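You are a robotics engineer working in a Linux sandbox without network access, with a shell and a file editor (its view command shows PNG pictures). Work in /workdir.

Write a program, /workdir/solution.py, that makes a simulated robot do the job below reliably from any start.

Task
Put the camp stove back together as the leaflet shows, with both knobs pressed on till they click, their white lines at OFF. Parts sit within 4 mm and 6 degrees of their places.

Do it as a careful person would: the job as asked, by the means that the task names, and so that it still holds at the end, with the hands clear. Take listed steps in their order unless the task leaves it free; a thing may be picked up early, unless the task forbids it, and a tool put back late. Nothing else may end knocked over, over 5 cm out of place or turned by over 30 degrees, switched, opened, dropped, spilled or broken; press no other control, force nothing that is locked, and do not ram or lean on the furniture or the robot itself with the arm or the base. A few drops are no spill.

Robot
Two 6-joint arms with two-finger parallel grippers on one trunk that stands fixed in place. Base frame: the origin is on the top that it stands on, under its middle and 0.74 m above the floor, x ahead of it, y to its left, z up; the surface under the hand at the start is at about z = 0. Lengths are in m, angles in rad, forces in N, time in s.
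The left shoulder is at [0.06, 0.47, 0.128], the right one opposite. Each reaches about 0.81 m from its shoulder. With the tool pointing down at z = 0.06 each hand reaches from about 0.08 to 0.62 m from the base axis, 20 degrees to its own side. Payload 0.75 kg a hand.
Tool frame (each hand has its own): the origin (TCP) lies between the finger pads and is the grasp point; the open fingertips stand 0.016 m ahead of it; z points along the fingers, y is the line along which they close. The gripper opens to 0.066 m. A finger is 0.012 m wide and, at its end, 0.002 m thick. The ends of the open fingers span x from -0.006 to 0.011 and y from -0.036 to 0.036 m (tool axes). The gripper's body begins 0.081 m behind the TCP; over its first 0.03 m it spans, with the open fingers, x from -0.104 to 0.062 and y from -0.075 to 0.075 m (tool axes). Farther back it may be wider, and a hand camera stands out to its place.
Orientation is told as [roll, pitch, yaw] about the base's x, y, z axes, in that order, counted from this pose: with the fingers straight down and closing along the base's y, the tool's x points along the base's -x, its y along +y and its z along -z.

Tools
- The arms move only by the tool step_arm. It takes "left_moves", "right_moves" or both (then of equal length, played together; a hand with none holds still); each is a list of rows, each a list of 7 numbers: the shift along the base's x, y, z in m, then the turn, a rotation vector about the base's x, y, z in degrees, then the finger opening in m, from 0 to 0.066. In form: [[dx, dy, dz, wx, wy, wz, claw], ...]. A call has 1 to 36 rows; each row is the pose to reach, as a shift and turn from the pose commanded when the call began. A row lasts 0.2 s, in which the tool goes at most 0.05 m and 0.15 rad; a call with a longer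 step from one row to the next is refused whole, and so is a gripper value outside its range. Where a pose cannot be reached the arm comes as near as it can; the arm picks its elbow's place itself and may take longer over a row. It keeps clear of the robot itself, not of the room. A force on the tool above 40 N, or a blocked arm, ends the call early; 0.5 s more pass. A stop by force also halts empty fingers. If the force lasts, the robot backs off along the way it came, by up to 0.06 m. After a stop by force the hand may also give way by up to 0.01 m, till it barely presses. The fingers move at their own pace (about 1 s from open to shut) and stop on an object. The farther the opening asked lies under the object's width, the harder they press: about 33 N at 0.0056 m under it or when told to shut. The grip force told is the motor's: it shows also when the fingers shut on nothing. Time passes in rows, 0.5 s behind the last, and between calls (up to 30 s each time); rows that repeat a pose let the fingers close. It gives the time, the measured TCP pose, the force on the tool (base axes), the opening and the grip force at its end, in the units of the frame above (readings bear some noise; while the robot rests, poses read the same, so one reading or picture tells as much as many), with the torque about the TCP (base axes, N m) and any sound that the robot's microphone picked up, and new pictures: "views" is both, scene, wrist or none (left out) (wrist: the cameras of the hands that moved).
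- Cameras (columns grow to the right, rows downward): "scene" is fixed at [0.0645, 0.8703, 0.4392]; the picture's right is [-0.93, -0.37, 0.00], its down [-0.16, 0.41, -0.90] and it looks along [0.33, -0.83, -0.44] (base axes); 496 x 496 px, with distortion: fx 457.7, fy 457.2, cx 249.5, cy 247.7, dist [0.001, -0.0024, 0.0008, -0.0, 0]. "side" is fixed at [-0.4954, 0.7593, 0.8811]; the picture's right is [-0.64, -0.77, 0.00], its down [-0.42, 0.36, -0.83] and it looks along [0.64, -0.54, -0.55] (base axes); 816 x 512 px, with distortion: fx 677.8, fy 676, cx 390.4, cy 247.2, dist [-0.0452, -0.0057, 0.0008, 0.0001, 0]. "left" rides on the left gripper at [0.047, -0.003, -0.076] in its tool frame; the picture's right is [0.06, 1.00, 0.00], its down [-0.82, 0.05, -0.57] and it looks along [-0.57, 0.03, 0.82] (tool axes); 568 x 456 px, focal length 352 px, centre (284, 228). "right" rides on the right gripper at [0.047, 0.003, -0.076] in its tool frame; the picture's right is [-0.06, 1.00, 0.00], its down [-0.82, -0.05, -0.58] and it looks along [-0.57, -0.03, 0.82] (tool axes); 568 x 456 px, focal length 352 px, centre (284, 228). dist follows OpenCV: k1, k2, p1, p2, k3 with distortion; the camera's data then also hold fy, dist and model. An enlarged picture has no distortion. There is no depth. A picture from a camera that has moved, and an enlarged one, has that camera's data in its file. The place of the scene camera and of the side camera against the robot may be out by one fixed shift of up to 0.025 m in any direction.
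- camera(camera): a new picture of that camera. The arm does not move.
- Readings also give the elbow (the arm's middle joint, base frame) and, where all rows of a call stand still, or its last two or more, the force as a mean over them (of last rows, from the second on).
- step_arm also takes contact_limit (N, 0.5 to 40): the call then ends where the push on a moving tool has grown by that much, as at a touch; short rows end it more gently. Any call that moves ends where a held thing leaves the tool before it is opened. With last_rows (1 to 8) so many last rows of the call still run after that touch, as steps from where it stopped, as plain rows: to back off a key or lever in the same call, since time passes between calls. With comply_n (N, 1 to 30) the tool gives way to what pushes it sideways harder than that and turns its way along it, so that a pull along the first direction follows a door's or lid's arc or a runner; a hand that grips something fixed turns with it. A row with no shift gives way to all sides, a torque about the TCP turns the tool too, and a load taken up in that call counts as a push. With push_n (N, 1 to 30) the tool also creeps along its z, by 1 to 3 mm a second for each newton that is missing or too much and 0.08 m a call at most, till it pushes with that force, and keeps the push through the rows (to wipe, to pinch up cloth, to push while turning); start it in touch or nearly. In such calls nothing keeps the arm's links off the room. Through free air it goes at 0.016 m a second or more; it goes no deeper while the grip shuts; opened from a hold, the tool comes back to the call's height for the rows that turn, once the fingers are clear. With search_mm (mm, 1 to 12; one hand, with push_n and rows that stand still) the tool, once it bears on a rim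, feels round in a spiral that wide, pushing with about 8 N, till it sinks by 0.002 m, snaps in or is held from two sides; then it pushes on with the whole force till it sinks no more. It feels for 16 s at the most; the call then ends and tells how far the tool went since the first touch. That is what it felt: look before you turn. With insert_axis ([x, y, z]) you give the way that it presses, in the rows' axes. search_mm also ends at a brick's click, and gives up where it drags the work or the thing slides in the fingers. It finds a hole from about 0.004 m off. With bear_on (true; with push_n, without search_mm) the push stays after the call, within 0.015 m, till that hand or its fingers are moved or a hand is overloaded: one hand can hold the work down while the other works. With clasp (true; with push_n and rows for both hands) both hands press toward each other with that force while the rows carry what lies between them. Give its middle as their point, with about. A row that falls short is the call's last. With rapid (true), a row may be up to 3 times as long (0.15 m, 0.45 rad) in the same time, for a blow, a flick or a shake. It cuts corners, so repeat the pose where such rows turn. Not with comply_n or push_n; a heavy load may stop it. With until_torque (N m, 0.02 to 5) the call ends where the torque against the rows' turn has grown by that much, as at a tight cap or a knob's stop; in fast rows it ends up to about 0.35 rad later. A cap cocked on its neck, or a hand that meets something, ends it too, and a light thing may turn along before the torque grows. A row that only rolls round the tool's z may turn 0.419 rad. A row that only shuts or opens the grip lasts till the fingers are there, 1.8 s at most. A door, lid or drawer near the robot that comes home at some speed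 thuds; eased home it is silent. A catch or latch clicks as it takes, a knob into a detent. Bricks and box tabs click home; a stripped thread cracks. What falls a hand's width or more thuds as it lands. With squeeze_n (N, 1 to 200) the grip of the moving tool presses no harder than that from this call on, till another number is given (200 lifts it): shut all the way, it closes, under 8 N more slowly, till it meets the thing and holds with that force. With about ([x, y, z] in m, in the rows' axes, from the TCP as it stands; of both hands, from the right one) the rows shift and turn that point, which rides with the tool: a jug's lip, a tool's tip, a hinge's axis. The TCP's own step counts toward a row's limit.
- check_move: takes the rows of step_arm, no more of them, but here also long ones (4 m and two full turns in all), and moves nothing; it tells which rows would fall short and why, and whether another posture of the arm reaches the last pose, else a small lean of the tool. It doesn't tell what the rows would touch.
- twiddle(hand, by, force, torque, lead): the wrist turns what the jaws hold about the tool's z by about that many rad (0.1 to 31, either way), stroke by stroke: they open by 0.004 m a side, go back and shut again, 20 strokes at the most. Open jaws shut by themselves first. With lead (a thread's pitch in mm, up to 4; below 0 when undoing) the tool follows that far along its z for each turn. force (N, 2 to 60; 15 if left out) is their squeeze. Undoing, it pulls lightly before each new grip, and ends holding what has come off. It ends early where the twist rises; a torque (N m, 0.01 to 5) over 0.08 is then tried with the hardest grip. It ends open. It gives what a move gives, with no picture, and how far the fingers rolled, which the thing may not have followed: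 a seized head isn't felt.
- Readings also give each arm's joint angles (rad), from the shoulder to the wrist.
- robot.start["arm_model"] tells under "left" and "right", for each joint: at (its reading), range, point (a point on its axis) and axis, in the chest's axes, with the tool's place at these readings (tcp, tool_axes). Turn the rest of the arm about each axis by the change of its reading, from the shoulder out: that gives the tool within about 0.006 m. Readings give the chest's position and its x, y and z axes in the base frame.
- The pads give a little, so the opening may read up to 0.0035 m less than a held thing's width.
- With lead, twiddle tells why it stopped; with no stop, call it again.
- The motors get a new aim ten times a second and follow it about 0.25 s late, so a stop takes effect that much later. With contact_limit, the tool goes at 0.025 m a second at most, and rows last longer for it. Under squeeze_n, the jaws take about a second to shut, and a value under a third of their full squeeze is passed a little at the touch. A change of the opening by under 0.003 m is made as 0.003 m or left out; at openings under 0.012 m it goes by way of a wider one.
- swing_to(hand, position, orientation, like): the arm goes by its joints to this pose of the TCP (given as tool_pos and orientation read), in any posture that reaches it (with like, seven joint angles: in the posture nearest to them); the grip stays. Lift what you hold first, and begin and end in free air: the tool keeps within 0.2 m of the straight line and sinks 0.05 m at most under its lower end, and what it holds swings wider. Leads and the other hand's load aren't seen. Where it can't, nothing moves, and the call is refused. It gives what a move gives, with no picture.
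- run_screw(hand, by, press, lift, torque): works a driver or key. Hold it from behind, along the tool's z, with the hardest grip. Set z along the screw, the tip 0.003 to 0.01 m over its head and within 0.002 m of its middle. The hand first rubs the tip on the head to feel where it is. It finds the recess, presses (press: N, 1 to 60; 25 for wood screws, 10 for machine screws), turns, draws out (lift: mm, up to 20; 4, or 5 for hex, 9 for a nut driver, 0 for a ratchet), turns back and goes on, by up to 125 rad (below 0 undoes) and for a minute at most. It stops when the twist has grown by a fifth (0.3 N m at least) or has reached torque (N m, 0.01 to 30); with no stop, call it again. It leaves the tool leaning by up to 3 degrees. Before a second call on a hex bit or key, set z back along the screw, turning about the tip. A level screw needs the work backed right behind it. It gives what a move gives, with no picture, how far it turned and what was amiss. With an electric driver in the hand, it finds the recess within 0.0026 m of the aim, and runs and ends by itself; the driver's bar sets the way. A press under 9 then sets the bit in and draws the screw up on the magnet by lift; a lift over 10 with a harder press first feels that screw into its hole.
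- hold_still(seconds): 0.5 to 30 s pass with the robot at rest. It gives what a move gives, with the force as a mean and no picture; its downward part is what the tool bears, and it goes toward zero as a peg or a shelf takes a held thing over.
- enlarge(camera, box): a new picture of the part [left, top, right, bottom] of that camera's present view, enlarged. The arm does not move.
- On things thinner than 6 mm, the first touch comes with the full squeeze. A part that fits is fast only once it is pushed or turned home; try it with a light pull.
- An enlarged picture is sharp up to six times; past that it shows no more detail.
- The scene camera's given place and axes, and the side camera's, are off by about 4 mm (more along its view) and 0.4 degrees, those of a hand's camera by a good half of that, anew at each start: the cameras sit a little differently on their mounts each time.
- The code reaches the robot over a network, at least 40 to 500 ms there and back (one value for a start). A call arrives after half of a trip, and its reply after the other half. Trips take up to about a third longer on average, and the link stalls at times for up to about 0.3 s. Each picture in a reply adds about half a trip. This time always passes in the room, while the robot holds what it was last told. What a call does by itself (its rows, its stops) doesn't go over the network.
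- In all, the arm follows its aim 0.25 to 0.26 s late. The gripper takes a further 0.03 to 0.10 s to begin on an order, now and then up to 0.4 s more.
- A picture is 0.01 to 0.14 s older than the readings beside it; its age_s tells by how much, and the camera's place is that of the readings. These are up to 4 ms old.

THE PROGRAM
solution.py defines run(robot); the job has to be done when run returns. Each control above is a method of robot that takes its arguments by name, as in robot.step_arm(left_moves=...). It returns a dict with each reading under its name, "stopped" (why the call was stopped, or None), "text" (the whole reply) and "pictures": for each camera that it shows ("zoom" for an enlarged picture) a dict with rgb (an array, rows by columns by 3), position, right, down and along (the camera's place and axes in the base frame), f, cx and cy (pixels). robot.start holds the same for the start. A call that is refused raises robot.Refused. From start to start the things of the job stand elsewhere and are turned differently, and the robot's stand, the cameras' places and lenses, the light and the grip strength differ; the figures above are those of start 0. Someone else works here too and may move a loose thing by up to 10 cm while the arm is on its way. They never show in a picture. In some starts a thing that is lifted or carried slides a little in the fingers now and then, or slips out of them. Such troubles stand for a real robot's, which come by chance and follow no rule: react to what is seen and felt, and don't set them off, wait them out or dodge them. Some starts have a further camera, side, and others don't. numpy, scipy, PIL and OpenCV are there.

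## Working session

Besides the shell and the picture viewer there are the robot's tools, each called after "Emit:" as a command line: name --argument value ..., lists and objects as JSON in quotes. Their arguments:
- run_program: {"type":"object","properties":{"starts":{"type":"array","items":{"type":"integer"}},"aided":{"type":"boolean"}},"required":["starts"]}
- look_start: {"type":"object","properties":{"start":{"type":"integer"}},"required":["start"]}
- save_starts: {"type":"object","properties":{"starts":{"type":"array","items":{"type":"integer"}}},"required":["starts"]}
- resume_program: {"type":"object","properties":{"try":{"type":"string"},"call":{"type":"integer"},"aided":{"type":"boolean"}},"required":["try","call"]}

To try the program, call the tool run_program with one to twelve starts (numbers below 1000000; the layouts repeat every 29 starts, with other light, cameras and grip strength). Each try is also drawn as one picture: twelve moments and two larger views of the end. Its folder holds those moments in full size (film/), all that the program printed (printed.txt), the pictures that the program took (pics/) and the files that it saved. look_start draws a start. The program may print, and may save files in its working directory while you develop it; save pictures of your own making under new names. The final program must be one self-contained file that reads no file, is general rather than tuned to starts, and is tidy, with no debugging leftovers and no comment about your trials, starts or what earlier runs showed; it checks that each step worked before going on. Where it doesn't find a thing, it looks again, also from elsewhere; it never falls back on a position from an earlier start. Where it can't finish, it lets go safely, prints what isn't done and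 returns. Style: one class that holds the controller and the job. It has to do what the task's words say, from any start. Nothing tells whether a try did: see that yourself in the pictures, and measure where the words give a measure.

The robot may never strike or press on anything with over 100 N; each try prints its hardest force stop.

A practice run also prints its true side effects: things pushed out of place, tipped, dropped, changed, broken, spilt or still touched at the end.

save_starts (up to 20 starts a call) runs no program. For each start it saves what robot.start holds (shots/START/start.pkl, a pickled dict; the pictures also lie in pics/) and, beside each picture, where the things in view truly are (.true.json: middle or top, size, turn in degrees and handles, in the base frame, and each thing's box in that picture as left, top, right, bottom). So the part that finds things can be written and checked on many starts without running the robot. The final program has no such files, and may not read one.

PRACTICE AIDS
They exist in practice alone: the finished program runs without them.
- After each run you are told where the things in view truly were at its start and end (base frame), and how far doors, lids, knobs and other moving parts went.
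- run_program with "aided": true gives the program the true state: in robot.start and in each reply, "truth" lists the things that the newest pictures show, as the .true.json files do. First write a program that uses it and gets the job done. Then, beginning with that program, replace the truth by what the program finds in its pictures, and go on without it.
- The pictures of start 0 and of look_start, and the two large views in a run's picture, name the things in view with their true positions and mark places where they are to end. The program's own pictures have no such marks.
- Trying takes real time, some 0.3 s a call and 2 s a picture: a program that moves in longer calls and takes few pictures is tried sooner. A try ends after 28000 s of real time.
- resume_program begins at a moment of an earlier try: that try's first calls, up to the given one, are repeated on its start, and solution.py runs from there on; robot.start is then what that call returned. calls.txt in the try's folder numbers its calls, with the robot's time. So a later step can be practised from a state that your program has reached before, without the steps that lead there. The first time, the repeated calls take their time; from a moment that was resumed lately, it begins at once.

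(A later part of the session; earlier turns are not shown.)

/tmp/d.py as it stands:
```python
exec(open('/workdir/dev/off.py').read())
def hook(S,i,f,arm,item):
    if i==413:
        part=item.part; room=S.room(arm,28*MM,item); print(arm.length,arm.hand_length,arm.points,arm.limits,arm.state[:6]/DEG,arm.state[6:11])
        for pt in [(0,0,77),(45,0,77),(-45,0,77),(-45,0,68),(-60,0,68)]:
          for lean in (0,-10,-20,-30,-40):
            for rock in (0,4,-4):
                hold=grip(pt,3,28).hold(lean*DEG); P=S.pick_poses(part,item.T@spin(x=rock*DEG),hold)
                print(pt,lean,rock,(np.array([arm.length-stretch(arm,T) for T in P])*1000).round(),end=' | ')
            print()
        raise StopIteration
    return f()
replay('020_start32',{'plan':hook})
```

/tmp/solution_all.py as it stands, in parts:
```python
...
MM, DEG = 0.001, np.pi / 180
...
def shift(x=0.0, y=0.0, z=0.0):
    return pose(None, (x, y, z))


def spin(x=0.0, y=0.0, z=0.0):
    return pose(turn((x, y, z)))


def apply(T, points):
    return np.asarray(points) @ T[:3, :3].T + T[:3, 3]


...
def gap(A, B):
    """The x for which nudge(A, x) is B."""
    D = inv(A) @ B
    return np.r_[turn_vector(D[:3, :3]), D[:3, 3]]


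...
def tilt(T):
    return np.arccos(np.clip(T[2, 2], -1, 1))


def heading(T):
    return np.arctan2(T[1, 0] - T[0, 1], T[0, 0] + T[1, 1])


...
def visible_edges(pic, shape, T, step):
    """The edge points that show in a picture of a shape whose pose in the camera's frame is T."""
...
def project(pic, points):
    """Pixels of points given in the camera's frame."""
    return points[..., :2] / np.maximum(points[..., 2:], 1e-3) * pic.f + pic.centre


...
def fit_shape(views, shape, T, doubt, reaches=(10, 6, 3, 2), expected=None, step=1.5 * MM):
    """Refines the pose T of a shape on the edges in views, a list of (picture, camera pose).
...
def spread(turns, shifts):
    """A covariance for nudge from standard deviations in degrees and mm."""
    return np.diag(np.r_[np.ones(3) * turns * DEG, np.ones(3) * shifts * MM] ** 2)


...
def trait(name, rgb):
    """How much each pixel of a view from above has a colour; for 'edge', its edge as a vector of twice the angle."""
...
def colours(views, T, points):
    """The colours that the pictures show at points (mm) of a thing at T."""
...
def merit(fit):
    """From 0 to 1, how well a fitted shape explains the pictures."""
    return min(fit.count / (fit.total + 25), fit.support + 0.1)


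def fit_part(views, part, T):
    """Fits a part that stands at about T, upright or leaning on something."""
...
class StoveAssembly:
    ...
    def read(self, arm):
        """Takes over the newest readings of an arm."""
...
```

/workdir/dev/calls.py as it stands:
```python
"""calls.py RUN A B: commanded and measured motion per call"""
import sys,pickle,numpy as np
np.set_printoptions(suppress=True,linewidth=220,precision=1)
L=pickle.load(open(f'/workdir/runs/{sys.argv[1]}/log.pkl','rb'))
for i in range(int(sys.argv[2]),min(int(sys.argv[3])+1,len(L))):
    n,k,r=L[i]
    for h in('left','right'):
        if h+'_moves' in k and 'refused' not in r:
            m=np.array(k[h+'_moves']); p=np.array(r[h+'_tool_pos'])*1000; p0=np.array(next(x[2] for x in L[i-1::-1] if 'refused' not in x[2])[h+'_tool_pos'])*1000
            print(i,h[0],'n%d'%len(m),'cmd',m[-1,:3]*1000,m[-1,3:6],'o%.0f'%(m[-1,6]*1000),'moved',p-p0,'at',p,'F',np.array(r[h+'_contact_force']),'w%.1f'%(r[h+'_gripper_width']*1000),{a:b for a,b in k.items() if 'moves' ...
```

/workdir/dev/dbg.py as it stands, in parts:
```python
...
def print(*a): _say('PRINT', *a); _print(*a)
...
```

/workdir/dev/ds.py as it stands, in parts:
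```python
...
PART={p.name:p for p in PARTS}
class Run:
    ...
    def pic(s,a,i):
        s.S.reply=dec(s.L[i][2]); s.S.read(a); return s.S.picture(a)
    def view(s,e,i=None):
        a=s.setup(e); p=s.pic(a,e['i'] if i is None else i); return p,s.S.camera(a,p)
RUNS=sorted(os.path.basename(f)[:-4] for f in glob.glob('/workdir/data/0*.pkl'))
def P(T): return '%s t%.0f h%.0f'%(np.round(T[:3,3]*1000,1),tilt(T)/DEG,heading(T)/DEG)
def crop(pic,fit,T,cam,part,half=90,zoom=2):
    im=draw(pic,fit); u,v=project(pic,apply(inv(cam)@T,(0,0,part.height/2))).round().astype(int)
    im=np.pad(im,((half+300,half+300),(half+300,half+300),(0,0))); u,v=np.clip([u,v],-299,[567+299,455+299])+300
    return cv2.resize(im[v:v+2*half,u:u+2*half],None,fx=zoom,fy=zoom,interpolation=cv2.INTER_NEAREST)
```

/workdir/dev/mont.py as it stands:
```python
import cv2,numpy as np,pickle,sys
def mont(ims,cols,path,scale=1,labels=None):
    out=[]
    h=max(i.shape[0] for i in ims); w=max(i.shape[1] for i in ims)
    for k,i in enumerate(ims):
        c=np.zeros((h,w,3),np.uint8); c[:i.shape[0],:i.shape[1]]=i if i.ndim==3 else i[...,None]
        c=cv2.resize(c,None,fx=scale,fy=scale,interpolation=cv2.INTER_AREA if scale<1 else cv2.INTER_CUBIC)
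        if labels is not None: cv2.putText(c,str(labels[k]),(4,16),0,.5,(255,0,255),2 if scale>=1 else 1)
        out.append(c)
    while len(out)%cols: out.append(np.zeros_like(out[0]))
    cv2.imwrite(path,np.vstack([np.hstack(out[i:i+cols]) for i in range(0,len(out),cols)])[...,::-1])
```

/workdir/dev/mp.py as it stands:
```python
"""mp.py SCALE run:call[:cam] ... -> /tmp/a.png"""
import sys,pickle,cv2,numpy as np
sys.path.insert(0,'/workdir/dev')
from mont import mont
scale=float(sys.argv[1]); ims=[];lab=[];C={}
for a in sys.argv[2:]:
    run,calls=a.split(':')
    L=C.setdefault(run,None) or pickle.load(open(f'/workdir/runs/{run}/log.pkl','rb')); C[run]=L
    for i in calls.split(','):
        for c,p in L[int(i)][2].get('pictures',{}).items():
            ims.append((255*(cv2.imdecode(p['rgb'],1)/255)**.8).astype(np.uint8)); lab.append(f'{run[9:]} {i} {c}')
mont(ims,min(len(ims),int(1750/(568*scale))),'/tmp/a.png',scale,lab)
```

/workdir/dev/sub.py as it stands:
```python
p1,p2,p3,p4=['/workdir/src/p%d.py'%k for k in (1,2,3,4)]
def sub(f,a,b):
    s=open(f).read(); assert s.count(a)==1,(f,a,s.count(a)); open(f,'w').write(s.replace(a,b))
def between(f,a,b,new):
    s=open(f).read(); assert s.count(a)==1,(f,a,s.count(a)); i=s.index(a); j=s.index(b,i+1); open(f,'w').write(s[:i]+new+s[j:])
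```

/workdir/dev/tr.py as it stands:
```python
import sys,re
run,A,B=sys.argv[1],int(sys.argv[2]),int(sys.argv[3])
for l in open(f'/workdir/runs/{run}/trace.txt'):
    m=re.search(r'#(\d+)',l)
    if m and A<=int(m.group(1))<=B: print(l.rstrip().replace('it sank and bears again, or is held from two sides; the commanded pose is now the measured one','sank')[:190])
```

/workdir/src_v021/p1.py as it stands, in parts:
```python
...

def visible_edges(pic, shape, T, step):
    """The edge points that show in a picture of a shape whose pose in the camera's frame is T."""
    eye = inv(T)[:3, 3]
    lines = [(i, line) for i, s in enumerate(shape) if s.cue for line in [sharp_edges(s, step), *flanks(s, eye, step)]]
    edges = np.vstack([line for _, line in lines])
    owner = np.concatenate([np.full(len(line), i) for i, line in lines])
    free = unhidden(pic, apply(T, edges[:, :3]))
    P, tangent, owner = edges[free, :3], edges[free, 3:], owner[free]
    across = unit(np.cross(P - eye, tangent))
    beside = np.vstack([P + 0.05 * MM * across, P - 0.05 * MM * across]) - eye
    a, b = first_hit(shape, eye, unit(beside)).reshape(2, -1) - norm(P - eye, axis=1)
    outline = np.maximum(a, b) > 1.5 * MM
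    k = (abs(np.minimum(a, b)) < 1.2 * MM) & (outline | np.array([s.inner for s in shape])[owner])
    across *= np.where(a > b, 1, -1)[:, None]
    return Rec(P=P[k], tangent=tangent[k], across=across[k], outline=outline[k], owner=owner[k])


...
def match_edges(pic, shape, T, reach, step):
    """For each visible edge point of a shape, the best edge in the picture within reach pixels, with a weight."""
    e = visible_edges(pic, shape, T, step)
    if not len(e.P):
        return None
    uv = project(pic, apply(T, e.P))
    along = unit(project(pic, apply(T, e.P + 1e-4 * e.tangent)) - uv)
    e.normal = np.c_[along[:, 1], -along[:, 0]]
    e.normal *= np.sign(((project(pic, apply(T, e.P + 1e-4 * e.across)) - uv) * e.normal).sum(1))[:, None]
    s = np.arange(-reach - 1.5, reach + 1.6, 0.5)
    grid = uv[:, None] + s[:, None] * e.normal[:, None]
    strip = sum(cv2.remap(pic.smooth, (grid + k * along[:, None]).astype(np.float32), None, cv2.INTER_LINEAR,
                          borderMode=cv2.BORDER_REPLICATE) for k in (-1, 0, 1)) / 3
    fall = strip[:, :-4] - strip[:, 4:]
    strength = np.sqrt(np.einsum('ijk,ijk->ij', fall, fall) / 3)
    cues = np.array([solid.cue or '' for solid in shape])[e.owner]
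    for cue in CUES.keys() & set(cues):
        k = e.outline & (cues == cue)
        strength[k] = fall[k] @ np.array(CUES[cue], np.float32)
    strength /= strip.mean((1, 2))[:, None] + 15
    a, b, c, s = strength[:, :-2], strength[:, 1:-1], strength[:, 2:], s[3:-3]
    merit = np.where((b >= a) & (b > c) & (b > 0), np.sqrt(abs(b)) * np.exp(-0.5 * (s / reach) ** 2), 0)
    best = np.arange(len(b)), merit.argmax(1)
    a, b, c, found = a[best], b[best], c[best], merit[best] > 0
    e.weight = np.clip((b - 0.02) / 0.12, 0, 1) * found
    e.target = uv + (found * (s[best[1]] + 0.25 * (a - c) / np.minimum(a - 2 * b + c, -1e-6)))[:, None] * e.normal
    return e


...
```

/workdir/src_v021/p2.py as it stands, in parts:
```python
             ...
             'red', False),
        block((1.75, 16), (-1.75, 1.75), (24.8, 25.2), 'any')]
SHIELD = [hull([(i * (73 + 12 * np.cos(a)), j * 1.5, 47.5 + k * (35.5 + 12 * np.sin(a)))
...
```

View /tmp/a.png

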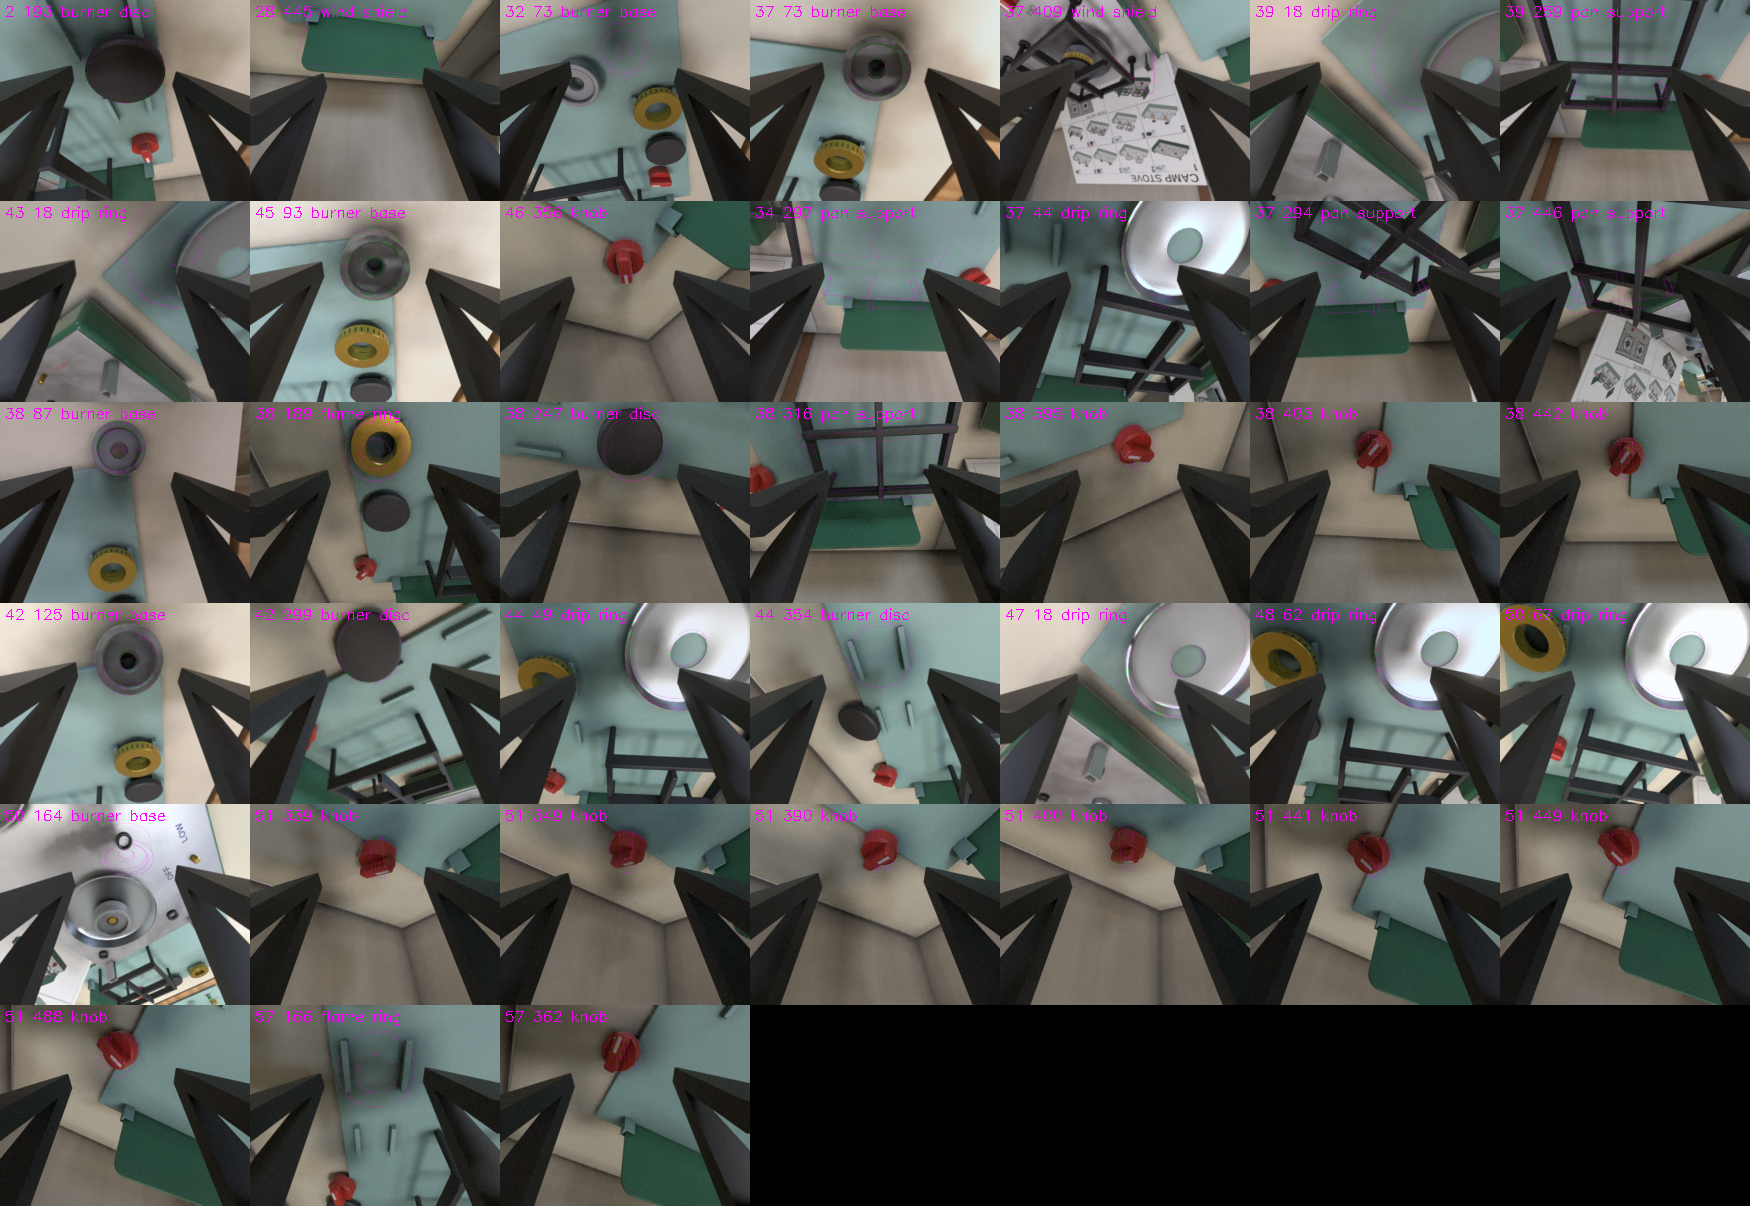

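```bash
cd /workdir && cat > dev/t/f2.py <<'E'
exec(open('/workdir/dev/ds.py').read())
from collections import defaultdict
D=defaultdict(list)
for run in RUNS:
    R=Run(run)
    for e in R.E:
        if e['what']!='refit' or e['part'] in('wind shield','knob'): continue
        v=R.view(e); part=PART[e['part']]
        f=fit_part([v],part,e['before'])
        T=f.T@shift(z=part.height/2)@spin(x=np.pi)@shift(z=-part.height/2)
        gs=[fit_shape([v],part.shape,shift(z=z*MM)@T,spread(5,6),(9,5,3,2)) for z in (0,4)]; g=max(gs,key=merit)
        mid=lambda T:apply(T,(0,0,part.height/2))
        if 'after' in e: D[part.name].append([merit(f),merit(g),*((mid(f.T)-mid(e['after']))*1000),np.arccos(np.clip(f.T[:3,2]@e['after'][:3,2],-1,1))/DEG])
        if 'after' not in e or merit(g)>merit(f)-.05 or D[part.name][-1][-1]>5 or norm(D[part.name][-1][2:5])>4: print(run,e['i'],part.name,'ok' if 'after' in e else 'BAD','m %.2f flip %.2f'%(merit(f),merit(g)),P(f.T),'|',P(e.get('after',e['before'])))
for n,d in D.items():
    d=np.array(d); print(n,len(d),'merit',np.percentile(d[:,0],[0,10,50]),'margin',np.percentile(d[:,0]-d[:,1],[0,5,10,50]),'diff rms',np.sqrt((d[:,2:]**2).mean(0)),'mean z',d[:,4].mean().round(2))
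E
time python dev/t/f2.py
```

```text
020_start2 111 burner base ok m 0.67 flip 0.65 [ 114.1 -281.6   -1.3] t0 h-1 | [ 113.9 -282.1   -0.5] t1 h1
020_start2 193 burner disc BAD m 0.63 flip 0.48 [395.1 426.9   9.7] t5 h-3 | [394.6 426.9   9.8] t5 h-3
020_start28 211 burner disc ok m 0.55 flip 0.44 [ 534.  -489.6    3.8] t8 h4 | [ 536.2 -488.3    0.3] t5 h0
020_start32 73 burner base BAD m 0.02 flip 0.04 [240.4 443.8   5.4] t3 h3 | [240.8 445.    6.7] t3 h3
020_start32 107 burner base ok m 0.71 flip 0.67 [ 179.3 -244.7   -0.1] t1 h-5 | [ 179.3 -244.7    0.1] t1 h-5
020_start37 73 burner base BAD m 0.64 flip 0.54 [230.4 491.4   7.6] t0 h-22 | [229.8 490.5   9.1] t2 h-22
020_start37 79 burner base ok m 0.60 flip 0.57 [230.1 491.1   7.5] t1 h0 | [230.1 491.3   7.6] t0 h-1
020_start39 18 drip ring BAD m 0.03 flip 0.04 [314.7 272.1   3.3] t1 h2 | [315.1 272.9   5.1] t1 h2
020_start39 259 pan support BAD m 0.46 flip 0.19 [491.9 273.1   2. ] t2 h-2 | [485.5 275.5   6.2] t0 h-1
020_start43 18 drip ring BAD m 0.04 flip 0.05 [271.5 334.8   5.4] t5 h0 | [271.2 334.6   7.4] t4 h0
020_start43 80 burner base ok m 0.61 flip 0.57 [260.5 461.6   7.8] t2 h3 | [260.2 461.9   8.2] t0 h3
020_start43 188 burner disc ok m 0.51 flip 0.59 [421.7 468.3  10.8] t9 h15 | [423.1 467.7   8.5] t6 h5
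020_start43 255 pan support ok m 0.50 flip 0.20 [482.1 344.3   6.1] t0 h3 | [481.9 339.3   6.9] t0 h3
020_start45 93 burner base BAD m 0.66 flip 0.60 [253.9 432.3   7.3] t0 h-3 | [253.8 432.2   7.5] t0 h-4
020_start46 218 burner disc ok m 0.61 flip 0.57 [387.3 419.1   8.8] t1 h0 | [387.3 419.    8.8] t1 h-7
021_start34 108 burner base ok m 0.68 flip 0.65 [ 236.7 -478.8    6.1] t14 h-5 | [ 236.4 -478.9    6.4] t14 h-13
021_start34 200 burner disc ok m 0.59 flip 0.51 [442.  416.7   8.5] t1 h-5 | [443.  415.8   8.3] t9 h-6
021_start34 235 burner disc ok m 0.48 flip 0.43 [399.9  62.3  93. ] t2 h-46 | [399.9  62.3  93. ] t2 h-46
021_start34 297 pan support BAD m 0.09 flip 0.04 [502.4 286.8   5.5] t3 h1 | [498.9 284.8   6.2] t0 h1
021_start37 18 drip ring ok m 0.47 flip 0.44 [290.  346.2   7.2] t1 h-3 | [289.1 346.6   9.1] t1 h-11
021_start37 44 drip ring BAD m 0.70 flip 0.31 [ 312.6 -313.7    6.4] t0 h6 | [ 313.4 -315.1    8. ] t2 h6
021_start37 77 burner base ok m 0.60 flip 0.59 [229.7 490.8   7.1] t1 h-11 | [229.8 490.7   7.1] t1 h-3
021_start37 107 burner base ok m 0.68 flip 0.66 [ 170.7 -266.4   -1. ] t1 h-4 | [ 170.6 -266.5   -0.9] t0 h-8
021_start37 294 pan support BAD m 0.10 flip 0.05 [ 488.2 -319.8    2.9] t3 h-0 | [ 482.8 -320.1    5.3] t0 h-0
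021_start37 446 pan support BAD m 0.07 flip 0.06 [ 451.7 -300.5    7. ] t5 h-32 | [ 452.2 -301.3    6.7] t5 h-33
021_start38 87 burner base BAD m 0.75 flip 0.61 [198.  436.    4.4] t13 h4 | [198.9 435.3   4.8] t12 h4
021_start38 132 burner base ok m 0.58 flip 0.57 [ 220.2 -383.9   -1.8] t1 h-6 | [ 219.7 -384.1   -1. ] t1 h-11
021_start38 189 flame ring BAD m 0.26 flip 0.22 [ 362.5 -509.1    2.5] t20 h0 | [ 364.1 -514.8    9.8] t0 h-1
021_start38 220 burner disc ok m 0.64 flip 0.60 [404.4 410.    9.2] t0 h-2 | [404.7 410.1   8.8] t1 h12
021_start38 247 burner disc BAD m 0.35 flip 0.38 [ 441.4 -509.7    6.1] t14 h1 | [ 445.6 -513.1    8. ] t9 h1
021_start38 316 pan support BAD m 0.44 flip 0.12 [ 488.2 -377.2    9.9] t4 h3 | [ 494.2 -380.1    7.3] t0 h2
021_start42 112 burner base ok m 0.59 flip 0.50 [239.2 425.6   7.3] t20 h-3 | [236.8 426.1   6.4] t9 h1
021_start42 125 burner base BAD m 0.62 flip 0.64 [238.9 425.9   7.6] t20 h6 | [239.1 425.4   8.1] t20 h5
021_start42 133 burner base ok m 0.57 flip 0.60 [238.9 425.9   7.4] t20 h-1 | [238.9 425.8   7.4] t20 h-1
021_start42 299 burner disc BAD m 0.37 flip 0.51 [ 431.6 -539.3    6.6] t5 h6 | [ 431.9 -534.9    3.4] t16 h6
021_start44 49 drip ring BAD m 0.67 flip 0.39 [ 332.5 -403.5    7.1] t1 h3 | [ 330.3 -403.3    5.7] t2 h3
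021_start44 219 flame ring ok m 0.56 flip 0.67 [ 368.5 -450.8    0.6] t0 h10 | [ 368.5 -450.8    0.7] t0 h12
021_start44 221 flame ring ok m 0.53 flip 0.58 [ 368.9 -450.7    0.9] t0 h12 | [ 368.6 -450.7    1.2] t1 h14
021_start44 235 flame ring ok m 0.51 flip 0.64 [ 374.8 -444.3    0.4] t3 h-7 | [ 374.5 -444.2    0.7] t3 h-4
021_start44 238 flame ring ok m 0.58 flip 0.63 [ 374.7 -444.     0.8] t0 h-4 | [ 374.3 -444.     1.1] t2 h-7
021_start44 279 flame ring ok m 0.54 flip 0.65 [ 399.4 -185.6   80.5] t4 h44 | [ 399.3 -185.6   80.5] t4 h44
021_start44 281 flame ring ok m 0.55 flip 0.60 [ 399.  -186.1   81.6] t1 h44 | [ 399.3 -186.1   81.3] t3 h44
021_start44 354 burner disc BAD m 0.11 flip 0.06 [ 358.8 -545.1   11.4] t18 h-0 | [ 358.8 -540.1   10.7] t2 h0
021_start44 362 burner disc ok m 0.48 flip 0.46 [ 433.  -589.     7.1] t19 h-2 | [ 435.5 -587.3    2.1] t19 h1
021_start47 18 drip ring BAD m 0.37 flip 0.35 [313.2 266.8   7.6] t7 h-2 | [314.1 265.    4.4] t6 h-2
021_start48 62 drip ring BAD m 0.62 flip 0.42 [ 321.8 -347.2    7.6] t0 h1 | [ 319.6 -347.7    6.3] t1 h1
021_start48 125 burner base ok m 0.75 flip 0.58 [ 278.7 -484.4    7.6] t1 h-6 | [ 278.8 -484.5    8.8] t6 h-6
021_start48 216 burner disc ok m 0.63 flip 0.59 [433.3 425.2   7.5] t1 h-8 | [433.5 425.3   7.4] t2 h-3
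021_start48 244 burner disc ok m 0.41 flip 0.49 [ 436.3 -485.1   14.2] t9 h1 | [ 437.5 -484.     9.9] t1 h6
021_start48 330 pan support ok m 0.54 flip 0.18 [ 491.3 -347.9    7.3] t0 h1 | [ 491.4 -353.5    7.3] t0 h0
021_start50 67 drip ring BAD m 0.68 flip 0.34 [ 341.8 -357.2    8.4] t1 h1 | [ 340.  -357.6    5.8] t0 h1
021_start50 147 burner base ok m 0.68 flip 0.65 [ 125.6 -294.4   -0.7] t0 h-4 | [ 125.1 -295.3    0.9] t3 h-1
021_start50 164 burner base BAD m 0.11 flip 0.07 [355.3  -4.9  71.1] t19 h2 | [346.9  -5.6  76.8] t28 h1
021_start50 180 burner base ok m 0.55 flip 0.62 [ 127.1 -296.4   -0.4] t6 h5 | [ 127.  -295.9   -0.2] t4 h-1
021_start50 271 burner disc ok m 0.63 flip 0.58 [440.8 431.5   8.2] t0 h3 | [440.8 431.5   8.1] t0 h3
021_start51 86 burner base ok m 0.74 flip 0.70 [168.6 383.4  -1. ] t1 h1 | [168.5 383.3  -1. ] t1 h1
021_start52 73 burner base ok m 0.71 flip 0.69 [200.5 428.   -1.7] t1 h-1 | [200.  427.7  -1.2] t1 h0
021_start52 191 burner disc ok m 0.59 flip 0.60 [440.6 431.3   8.8] t0 h6 | [440.6 431.3   8.7] t1 h7
021_start52 215 burner disc ok m 0.46 flip 0.43 [397.2  59.9  92.6] t0 h-44 | [397.2  59.9  92.6] t0 h-44
021_start57 104 burner base ok m 0.71 flip 0.67 [ 222.  -443.4    6. ] t1 h0 | [ 221.9 -443.5    6.2] t1 h-5
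021_start57 166 flame ring BAD m 0.07 flip 0.07 [ 301.2 -442.5   10. ] t5 h4 | [ 301.7 -443.7    9.2] t1 h4
drip ring 82 merit [0.44 0.6  0.71] margin [0.03 0.17 0.21 0.33] diff rms [0.44 0.25 0.71 1.09] mean z -0.17
burner base 89 merit [0.53 0.59 0.68] margin [-0.06  0.02  0.03  0.11] diff rms [0.18 0.1  0.41 1.83] mean z -0.23
flame ring 89 merit [0.51 0.65 0.77] margin [-0.13 -0.05  0.19  0.36] diff rms [0.34 0.08 0.63 1.06] mean z 0.01
burner disc 100 merit [0.41 0.59 0.67] margin [-0.08  0.04  0.06  0.15] diff rms [0.32 0.32 0.84 2.05] mean z 0.09
pan support 70 merit [0.5  0.7  0.84] margin [0.31 0.5  0.54 0.7 ] diff rms [0.09 0.88 0.3  0.66] mean z -0.08
real	0m28.454s
user	0m28.413s
sys	0m0.208s
```

```bash
cd /workdir && cat > dev/t/f3.py <<'E'
exec(open('/workdir/dev/ds.py').read())
def tipped(angle,count): return [spin(*angle*DEG*np.array([np.cos(a),np.sin(a)])) for a in np.arange(count)*2*np.pi/count]
def whiteness(views,T):
    r,g,b=colours(views,T,[(x,0,25) for x in (5,8,11,14)]).T+8
    return (np.minimum(g,b)*(r>0.9*g)).sum()/max(len(r),3)
def knobfit(views,part,T,reach,pivot,nh,keep=4):
    p=part.height*pivot; level=shift(*apply(T,(0,0,p)))
    starts=[T]+[level@A@spin(z=h)@shift(z=-p) for A in tipped(0,1)+tipped(22,6) for h in np.arange(nh)*np.pi/nh]
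    fits=[fit_shape(views,part.shape,T,spread(10,6),reach,step=2.5*MM) for T in starts]
    fits=sorted(fits,key=merit,reverse=True)[:keep]
    fits=[fit_shape(views,part.shape,max((f.T,f.T@spin(z=np.pi)),key=lambda T:whiteness(views,T)),spread(10,6),(5,3,2)) for f in fits]
    return max(fits,key=merit)
ims=[];lab=[];M=[]
for run in RUNS:
    R=Run(run)
    for e in R.E:
        if e['what']!='refit' or e['part']!='knob': continue
        if 'after' in e and tilt(e['after'])<8*DEG and e['i']%4: continue
        v=R.view(e); part=PART['knob']; t=time.time()
        fs=[fit_part([v],part,e['before'])]+[knobfit([v],part,e['before'],*a) for a in (((9,5,3),.5,6),((16,9,5),.5,6),((16,9,5,3),.5,4),((16,9,5),1,6))]
        M.append([merit(f) for f in fs])
        if max(M[-1])-min(M[-1])>.06 or 'after' not in e:
            print(run,e['i'],np.array(M[-1]),P(fs[2].T),'%.1fs'%(time.time()-t)); f=max(fs,key=merit)
            ims.append(crop(v[0],f,f.T,v[1],part,70,2)); lab.append('%s %d'%(run[9:],e['i']))
M=np.array(M); print(len(M),M.mean(0),M.min(0)); mont(ims,6,'/tmp/a.png',1,lab)
E
time python dev/t/f3.py
```

```text
020_start46 356 [0.25 0.34 0.35 0.37 0.37] [ 538.9 -537.8    6.2] t21 h141 0.8s
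021_start38 395 [0.22 0.79 0.79 0.8  0.32] [ 559.1 -543.7    5.3] t22 h148 0.8s
021_start38 403 [0.26 0.64 0.48 0.5  0.43] [ 559.  -543.6    6. ] t24 h58 0.8s
021_start38 442 [0.37 0.49 0.49 0.49 0.46] [ 558.5 -543.7    6.7] t24 h53 0.8s
021_start38 450 [0.35 0.49 0.49 0.5  0.46] [ 558.8 -543.8    6.2] t23 h50 0.8s
021_start38 489 [0.24 0.46 0.49 0.47 0.47] [ 558.4 -546.3    9.4] t18 h-66 0.8s
021_start51 339 [0.23 0.3  0.35 0.37 0.34] [ 538.  -540.2    3.1] t23 h-72 0.8s
021_start51 349 [0.29 0.75 0.73 0.74 0.35] [ 537.8 -539.6    5.7] t25 h87 0.9s
021_start51 390 [0.21 0.37 0.76 0.75 0.36] [ 537.3 -539.8    5.8] t25 h87 0.8s
021_start51 400 [0.23 0.62 0.64 0.63 0.32] [ 537.9 -540.1    4.9] t25 h84 0.9s
021_start51 441 [0.39 0.44 0.58 0.59 0.45] [ 537.5 -540.5    5.3] t18 h83 0.9s
021_start51 449 [0.32 0.56 0.68 0.68 0.39] [ 537.1 -539.8    6. ] t25 h88 0.9s
021_start51 488 [0.32 0.65 0.69 0.69 0.42] [ 537.5 -539.4    6.2] t25 h87 0.8s
021_start57 362 [0.3  0.42 0.45 0.43 0.42] [ 470.1 -486.5    5.5] t18 h55 0.9s
42 [0.58 0.66 0.68 0.68 0.62] [0.21 0.3  0.35 0.37 0.32]
real	0m36.083s
user	0m35.806s
sys	0m0.269s
```

View /tmp/a.png

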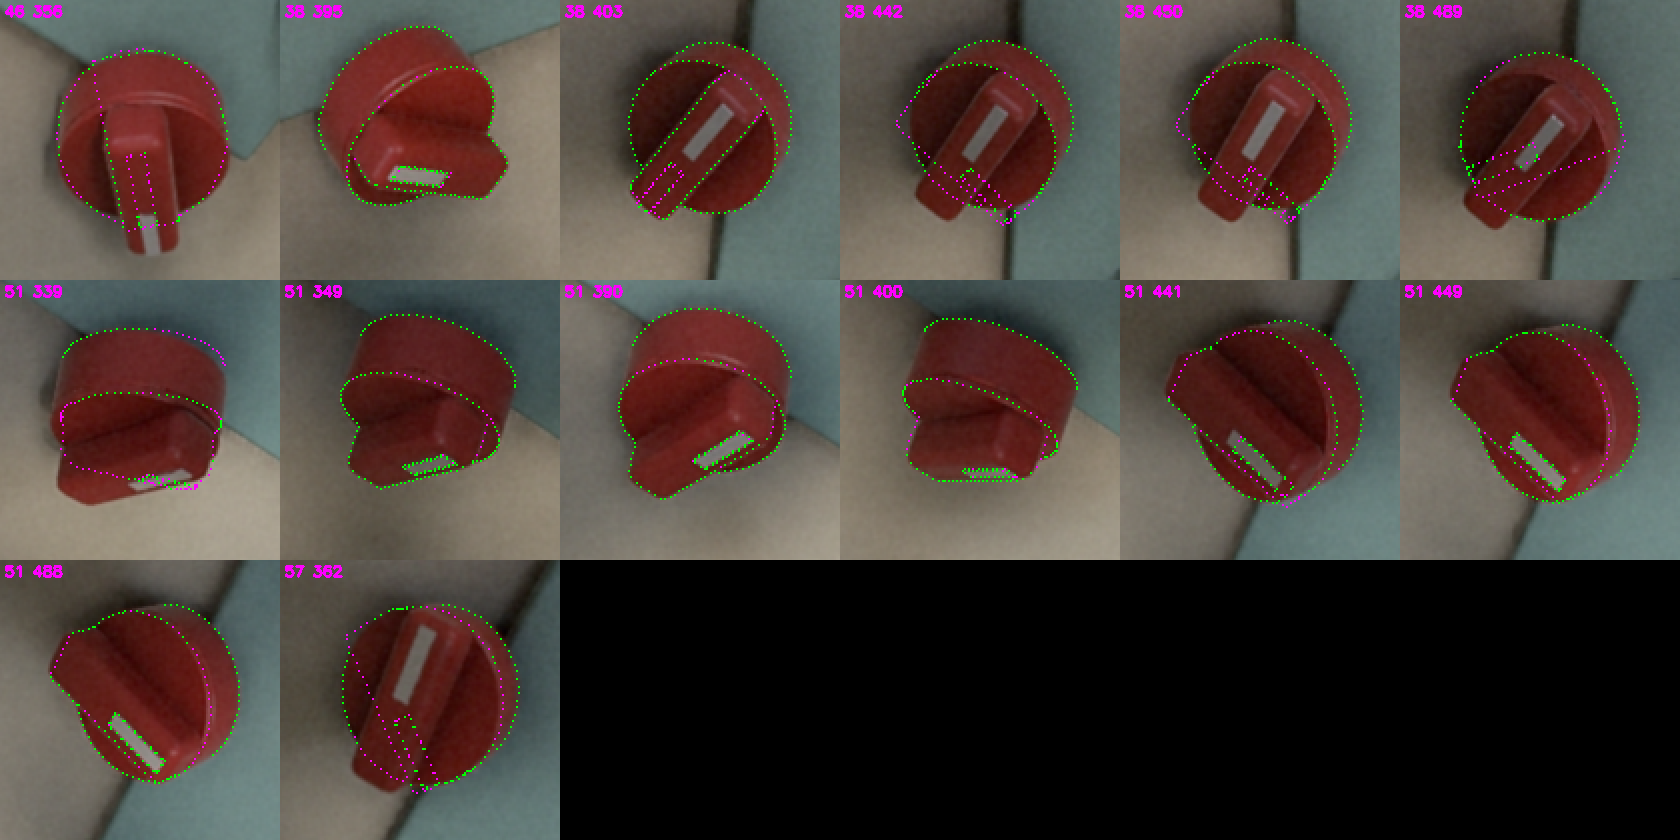

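```bash
cd /workdir && python - <<'E'
exec(open('/workdir/dev/sub.py').read())
sub(p1,"""def visible_edges(pic, shape, T, step):
    \"\"\"The edge points that show in a picture of a shape whose pose in the camera's frame is T.\"\"\"""","""def visible_edges(pic, shape, T, step, coarse):
    \"\"\"The edge points that show in a picture of a shape whose pose in the camera's frame is T.

    With coarse, a coloured solid gives only those edges that stand against the background.\"\"\"""")
sub(p1,"""    across *= np.where(a > b, 1, -1)[:, None]
""","""    if coarse:
        k &= np.isinf(np.maximum(a, b)) | np.array([s.cue == 'any' for s in shape])[owner]
    across *= np.where(a > b, 1, -1)[:, None]
""")
sub(p1,"e = visible_edges(pic, shape, T, step)","e = visible_edges(pic, shape, T, step, reach > 10)")
E
python - <<'E'
exec(open('/workdir/dev/ds.py').read())
for run,i in (('021_start38',403),('021_start57',362),('020_start46',356),('021_start51',449)):
    R=Run(run); e=[e for e in R.E if e['what']=='refit' and e['i']==i][0]; pic,cam=R.view(e)
    u,v=project(pic,apply(inv(cam)@e['before'],(0,0,12))).astype(int); c=pic.smooth[v-50:v+50,u-50:u+50]
    red=(trait('red',c)>.2).astype(np.uint8); cl=cv2.morphologyEx(red,cv2.MORPH_CLOSE,np.ones((15,15))); w=cv2.erode(cl-red,np.ones((3,3)))
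    print(run,'white',np.median(c[w>0],0),'red',np.median(c[red>0],0),R.arms['right'].white_balance)
E
sed -i 's/np.minimum(g,b)\*(r>0.9\*g)/np.minimum(g,b)/; s/for a in (((9,5,3),.5,6),((16,9,5),.5,6),((16,9,5,3),.5,4),((16,9,5),1,6))/for a in (((12,5,3),.5,6),((18,12,5),.5,6),((18,12,5,3),.5,4),((24,12,11,5),.5,6))/' dev/t/f3.py; python dev/t/f3.py
```

```text
020_start46 356 [0.25 0.35 0.37 0.38 0.44] [ 538.8 -538.1    6.7] t25 h80 0.8s
021_start38 395 [0.22 0.78 0.79 0.79 0.79] [ 559.2 -543.8    5.2] t22 h148 0.8s
021_start38 403 [0.26 0.53 0.47 0.48 0.75] [ 559.1 -543.6    5.8] t23 h44 0.8s
021_start38 442 [0.37 0.49 0.49 0.49 0.49] [ 558.5 -543.7    6.7] t24 h53 0.9s
021_start38 450 [0.35 0.49 0.5  0.49 0.5 ] [ 558.7 -543.8    6.5] t24 h-127 0.9s
021_start38 489 [0.24 0.67 0.47 0.67 0.77] [ 558.8 -543.5    5.6] t23 h39 0.8s
021_start51 339 [0.23 0.43 0.71 0.71 0.71] [ 537.9 -539.1    5.2] t26 h88 0.8s
021_start51 349 [0.29 0.74 0.75 0.74 0.75] [ 537.8 -539.6    5.7] t25 h87 0.8s
021_start51 390 [0.21 0.76 0.75 0.75 0.75] [ 537.3 -539.8    5.8] t25 h87 0.8s
021_start51 400 [0.23 0.64 0.67 0.63 0.65] [ 537.7 -539.9    5.4] t24 h87 0.8s
021_start51 441 [0.39 0.4  0.64 0.66 0.65] [ 537.4 -540.     5.7] t23 h86 0.8s
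021_start51 449 [0.32 0.7  0.68 0.68 0.68] [ 537.1 -539.8    6. ] t25 h88 0.8s
021_start51 488 [0.32 0.69 0.69 0.69 0.69] [ 537.6 -539.4    6.2] t25 h87 0.8s
021_start57 362 [0.3  0.45 0.52 0.56 0.53] [ 469.9 -486.5    5.7] t19 h60 0.8s
42 [0.58 0.69 0.69 0.7  0.71] [0.21 0.35 0.37 0.38 0.44]Traceback (most recent call last):
  File "<stdin>", line 5, in <module>
cv2.error: OpenCV(4.12.0) /io/opencv/modules/imgproc/src/morph.dispatch.cpp:1178: error: (-215:Assertion failed) !_src.empty() in function 'morphologyEx'
```

View /tmp/a.png

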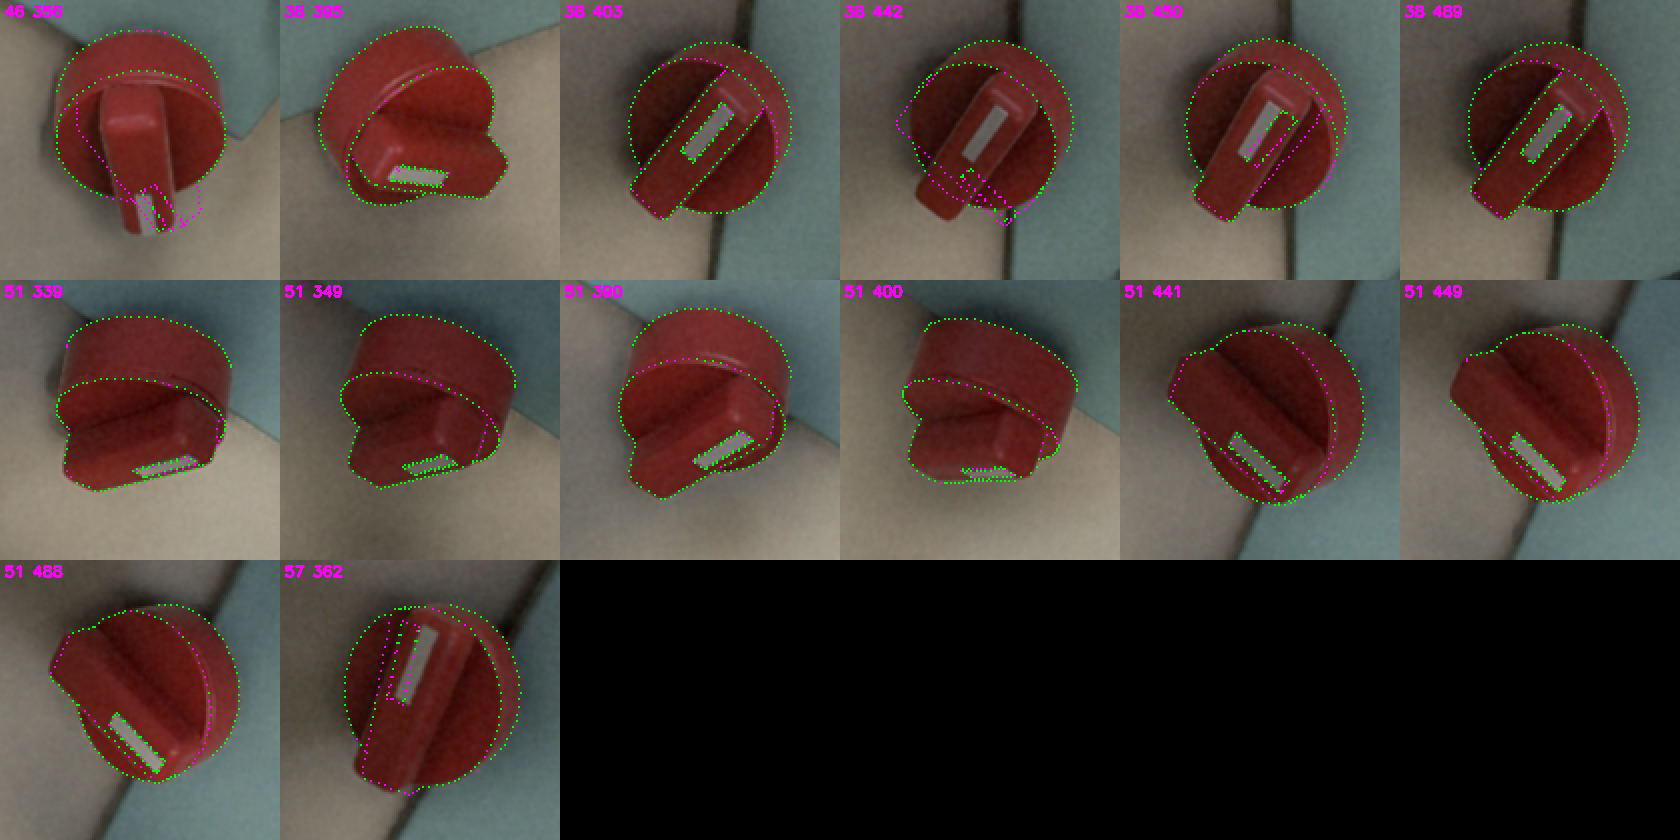

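```bash
cd /workdir && python - <<'E'
exec(open('/workdir/dev/sub.py').read())
sub(p2,"(24.8, 25.2), 'any')]","(24.8, 25.2), 'white')]")
s=open('/workdir/dev/t/f3.py').read()
i=s.index('def knobfit'); j=s.index('ims=[]')
s=s[:i]+'''def knobfit(views,part,T,reach,nh,n2,r2):
    p=part.height*.5; level=shift(*apply(T,(0,0,p)))@spin(z=heading(T))
    starts=[T]+[level@A@spin(z=h)@shift(z=-p) for A in tipped(0,1)+tipped(22,6) for h in np.arange(nh)*np.pi/nh]
    best=max((fit_shape(views,part.shape,T,spread(10,6),reach,step=2.5*MM) for T in starts),key=merit)
    best=max((fit_shape(views,part.shape,best.T@spin(z=h),spread(10,6),r2,step=2.5*MM) for h in np.arange(n2)*2*np.pi/n2),key=merit)
    return fit_shape(views,part.shape,best.T,spread(10,6),(3,2))
'''+s[j:]
i=s.index('for a in (((12'); j=s.index(']\n',i)
s=s[:i]+'for a in (((18,12,5,3),1,24,(5,3)),((18,12,5,3),3,24,(5,3)),((18,12,5,3),3,18,(7,4,3)),((18,12,5,3),2,24,(6,4,3)))'+s[j:]
s=s.replace("if 'after' in e and tilt(e['after'])<8*DEG and e['i']%4: continue","")
s=s.replace("or 'after' not in e:","or 'after' not in e or norm(gap(fs[2].T,e['after'])[:3])>8*DEG:")
open('/workdir/dev/t/f3.py','w').write(s)
E
python dev/t/f3.py
```

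```text
020_start43 311 [0.65 0.73 0.73 0.72 0.72] [489.4 454.9   8.3] t0 h59 0.7s
020_start46 356 [0.24 0.84 0.84 0.84 0.84] [ 537.6 -533.3    6.1] t23 h-43 0.7s
021_start38 395 [0.22 0.78 0.79 0.78 0.78] [ 559.2 -543.8    5.3] t22 h148 0.8s
021_start38 403 [0.26 0.52 0.8  0.8  0.53] [ 559.1 -543.6    5.6] t23 h150 0.8s
021_start38 442 [0.37 0.56 0.81 0.81 0.56] [ 559.  -543.7    5.7] t23 h149 0.8s
021_start38 450 [0.35 0.4  0.81 0.81 0.55] [ 558.9 -543.8    5.8] t23 h149 0.7s
021_start38 489 [0.24 0.55 0.79 0.78 0.54] [ 558.9 -543.5    5.7] t23 h150 0.7s
021_start38 499 [0.72 0.75 0.51 0.75 0.75] [ 561.4 -543.4    7.4] t29 h-68 0.7s
021_start48 387 [0.38 0.78 0.78 0.78 0.78] [ 539.3 -508.3    8.6] t2 h38 0.7s
021_start51 339 [0.21 0.7  0.73 0.7  0.7 ] [ 538.  -539.2    5.6] t25 h88 0.7s
021_start51 349 [0.29 0.74 0.75 0.75 0.75] [ 537.8 -539.6    5.7] t25 h87 0.7s
021_start51 390 [0.22 0.78 0.75 0.75 0.78] [ 537.3 -539.8    5.8] t25 h87 0.6s
021_start51 400 [0.23 0.62 0.62 0.62 0.63] [ 537.5 -539.8    5.7] t24 h87 0.6s
021_start51 441 [0.39 0.39 0.65 0.65 0.41] [ 537.3 -539.8    6.1] t25 h88 0.6s
021_start51 449 [0.31 0.69 0.66 0.68 0.68] [ 537.1 -539.8    6. ] t25 h88 0.6s
021_start51 488 [0.28 0.71 0.69 0.69 0.69] [ 537.6 -539.4    6.2] t25 h87 0.6s
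021_start57 362 [0.28 0.73 0.73 0.7  0.72] [ 470.  -486.5    5.4] t19 h-176 0.7s
92 [0.67 0.73 0.74 0.74 0.73] [0.21 0.39 0.51 0.62 0.41]
```

```bash
cd /workdir && python dev/mp.py 0.44 021_start37:294,300,302,304,306,308,310,312,314,316,444,446 021_start34:297,303,305,307,309,311,313,315,317,319,321,323,325,327,329; python dev/calls.py 021_start37 315 318; python dev/tr.py 021_start37 440 446
```

```text
315 r n6 cmd [  42.  -133.    -5.4] [ -1.6   4.8 -32.4] o66 moved [  41.7 -135.5    0.9] at [ 310.6 -453.3  273.3] F [1.9 1.  2.3] w66.1  
316 r n1 cmd [-0. -0.  0.] [ 0. -0.  0.] o66 moved [ 0.1 -0.8  0. ] at [ 310.7 -454.1  273.3] F [0.7 0.7 2.1] w66.1 {'views': 'wrist'} 
317 r n4 cmd [ 51.  -87.3 -22.4] [ -0.7  -4.4 -17.3] o66 moved [ 44.6 -57.2 -16.2] at [ 355.3 -511.3  257.1] F [0.8 0.1 1.2] w66.1  
318 r n1 cmd [0. 0. 0.] [ 0.  0. -0.] o66 moved [-0.1 -0.1  0. ] at [ 355.2 -511.4  257.1] F [ 0.9 -0.6 -0.3] w66.1  
#440 t567 search right pan support False
#442 t570 search right pan support False
#444 t574 search right pan support [ 452.2 -301.3    6.7] tilt 5 head -33
#444 t574 plan right pan support w6 lean -10 pick 57 place 90
#446 t577 search right pan support False
#446 refit SETBACK it is not where it was
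#446 pick SETBACK it is not where it was
```

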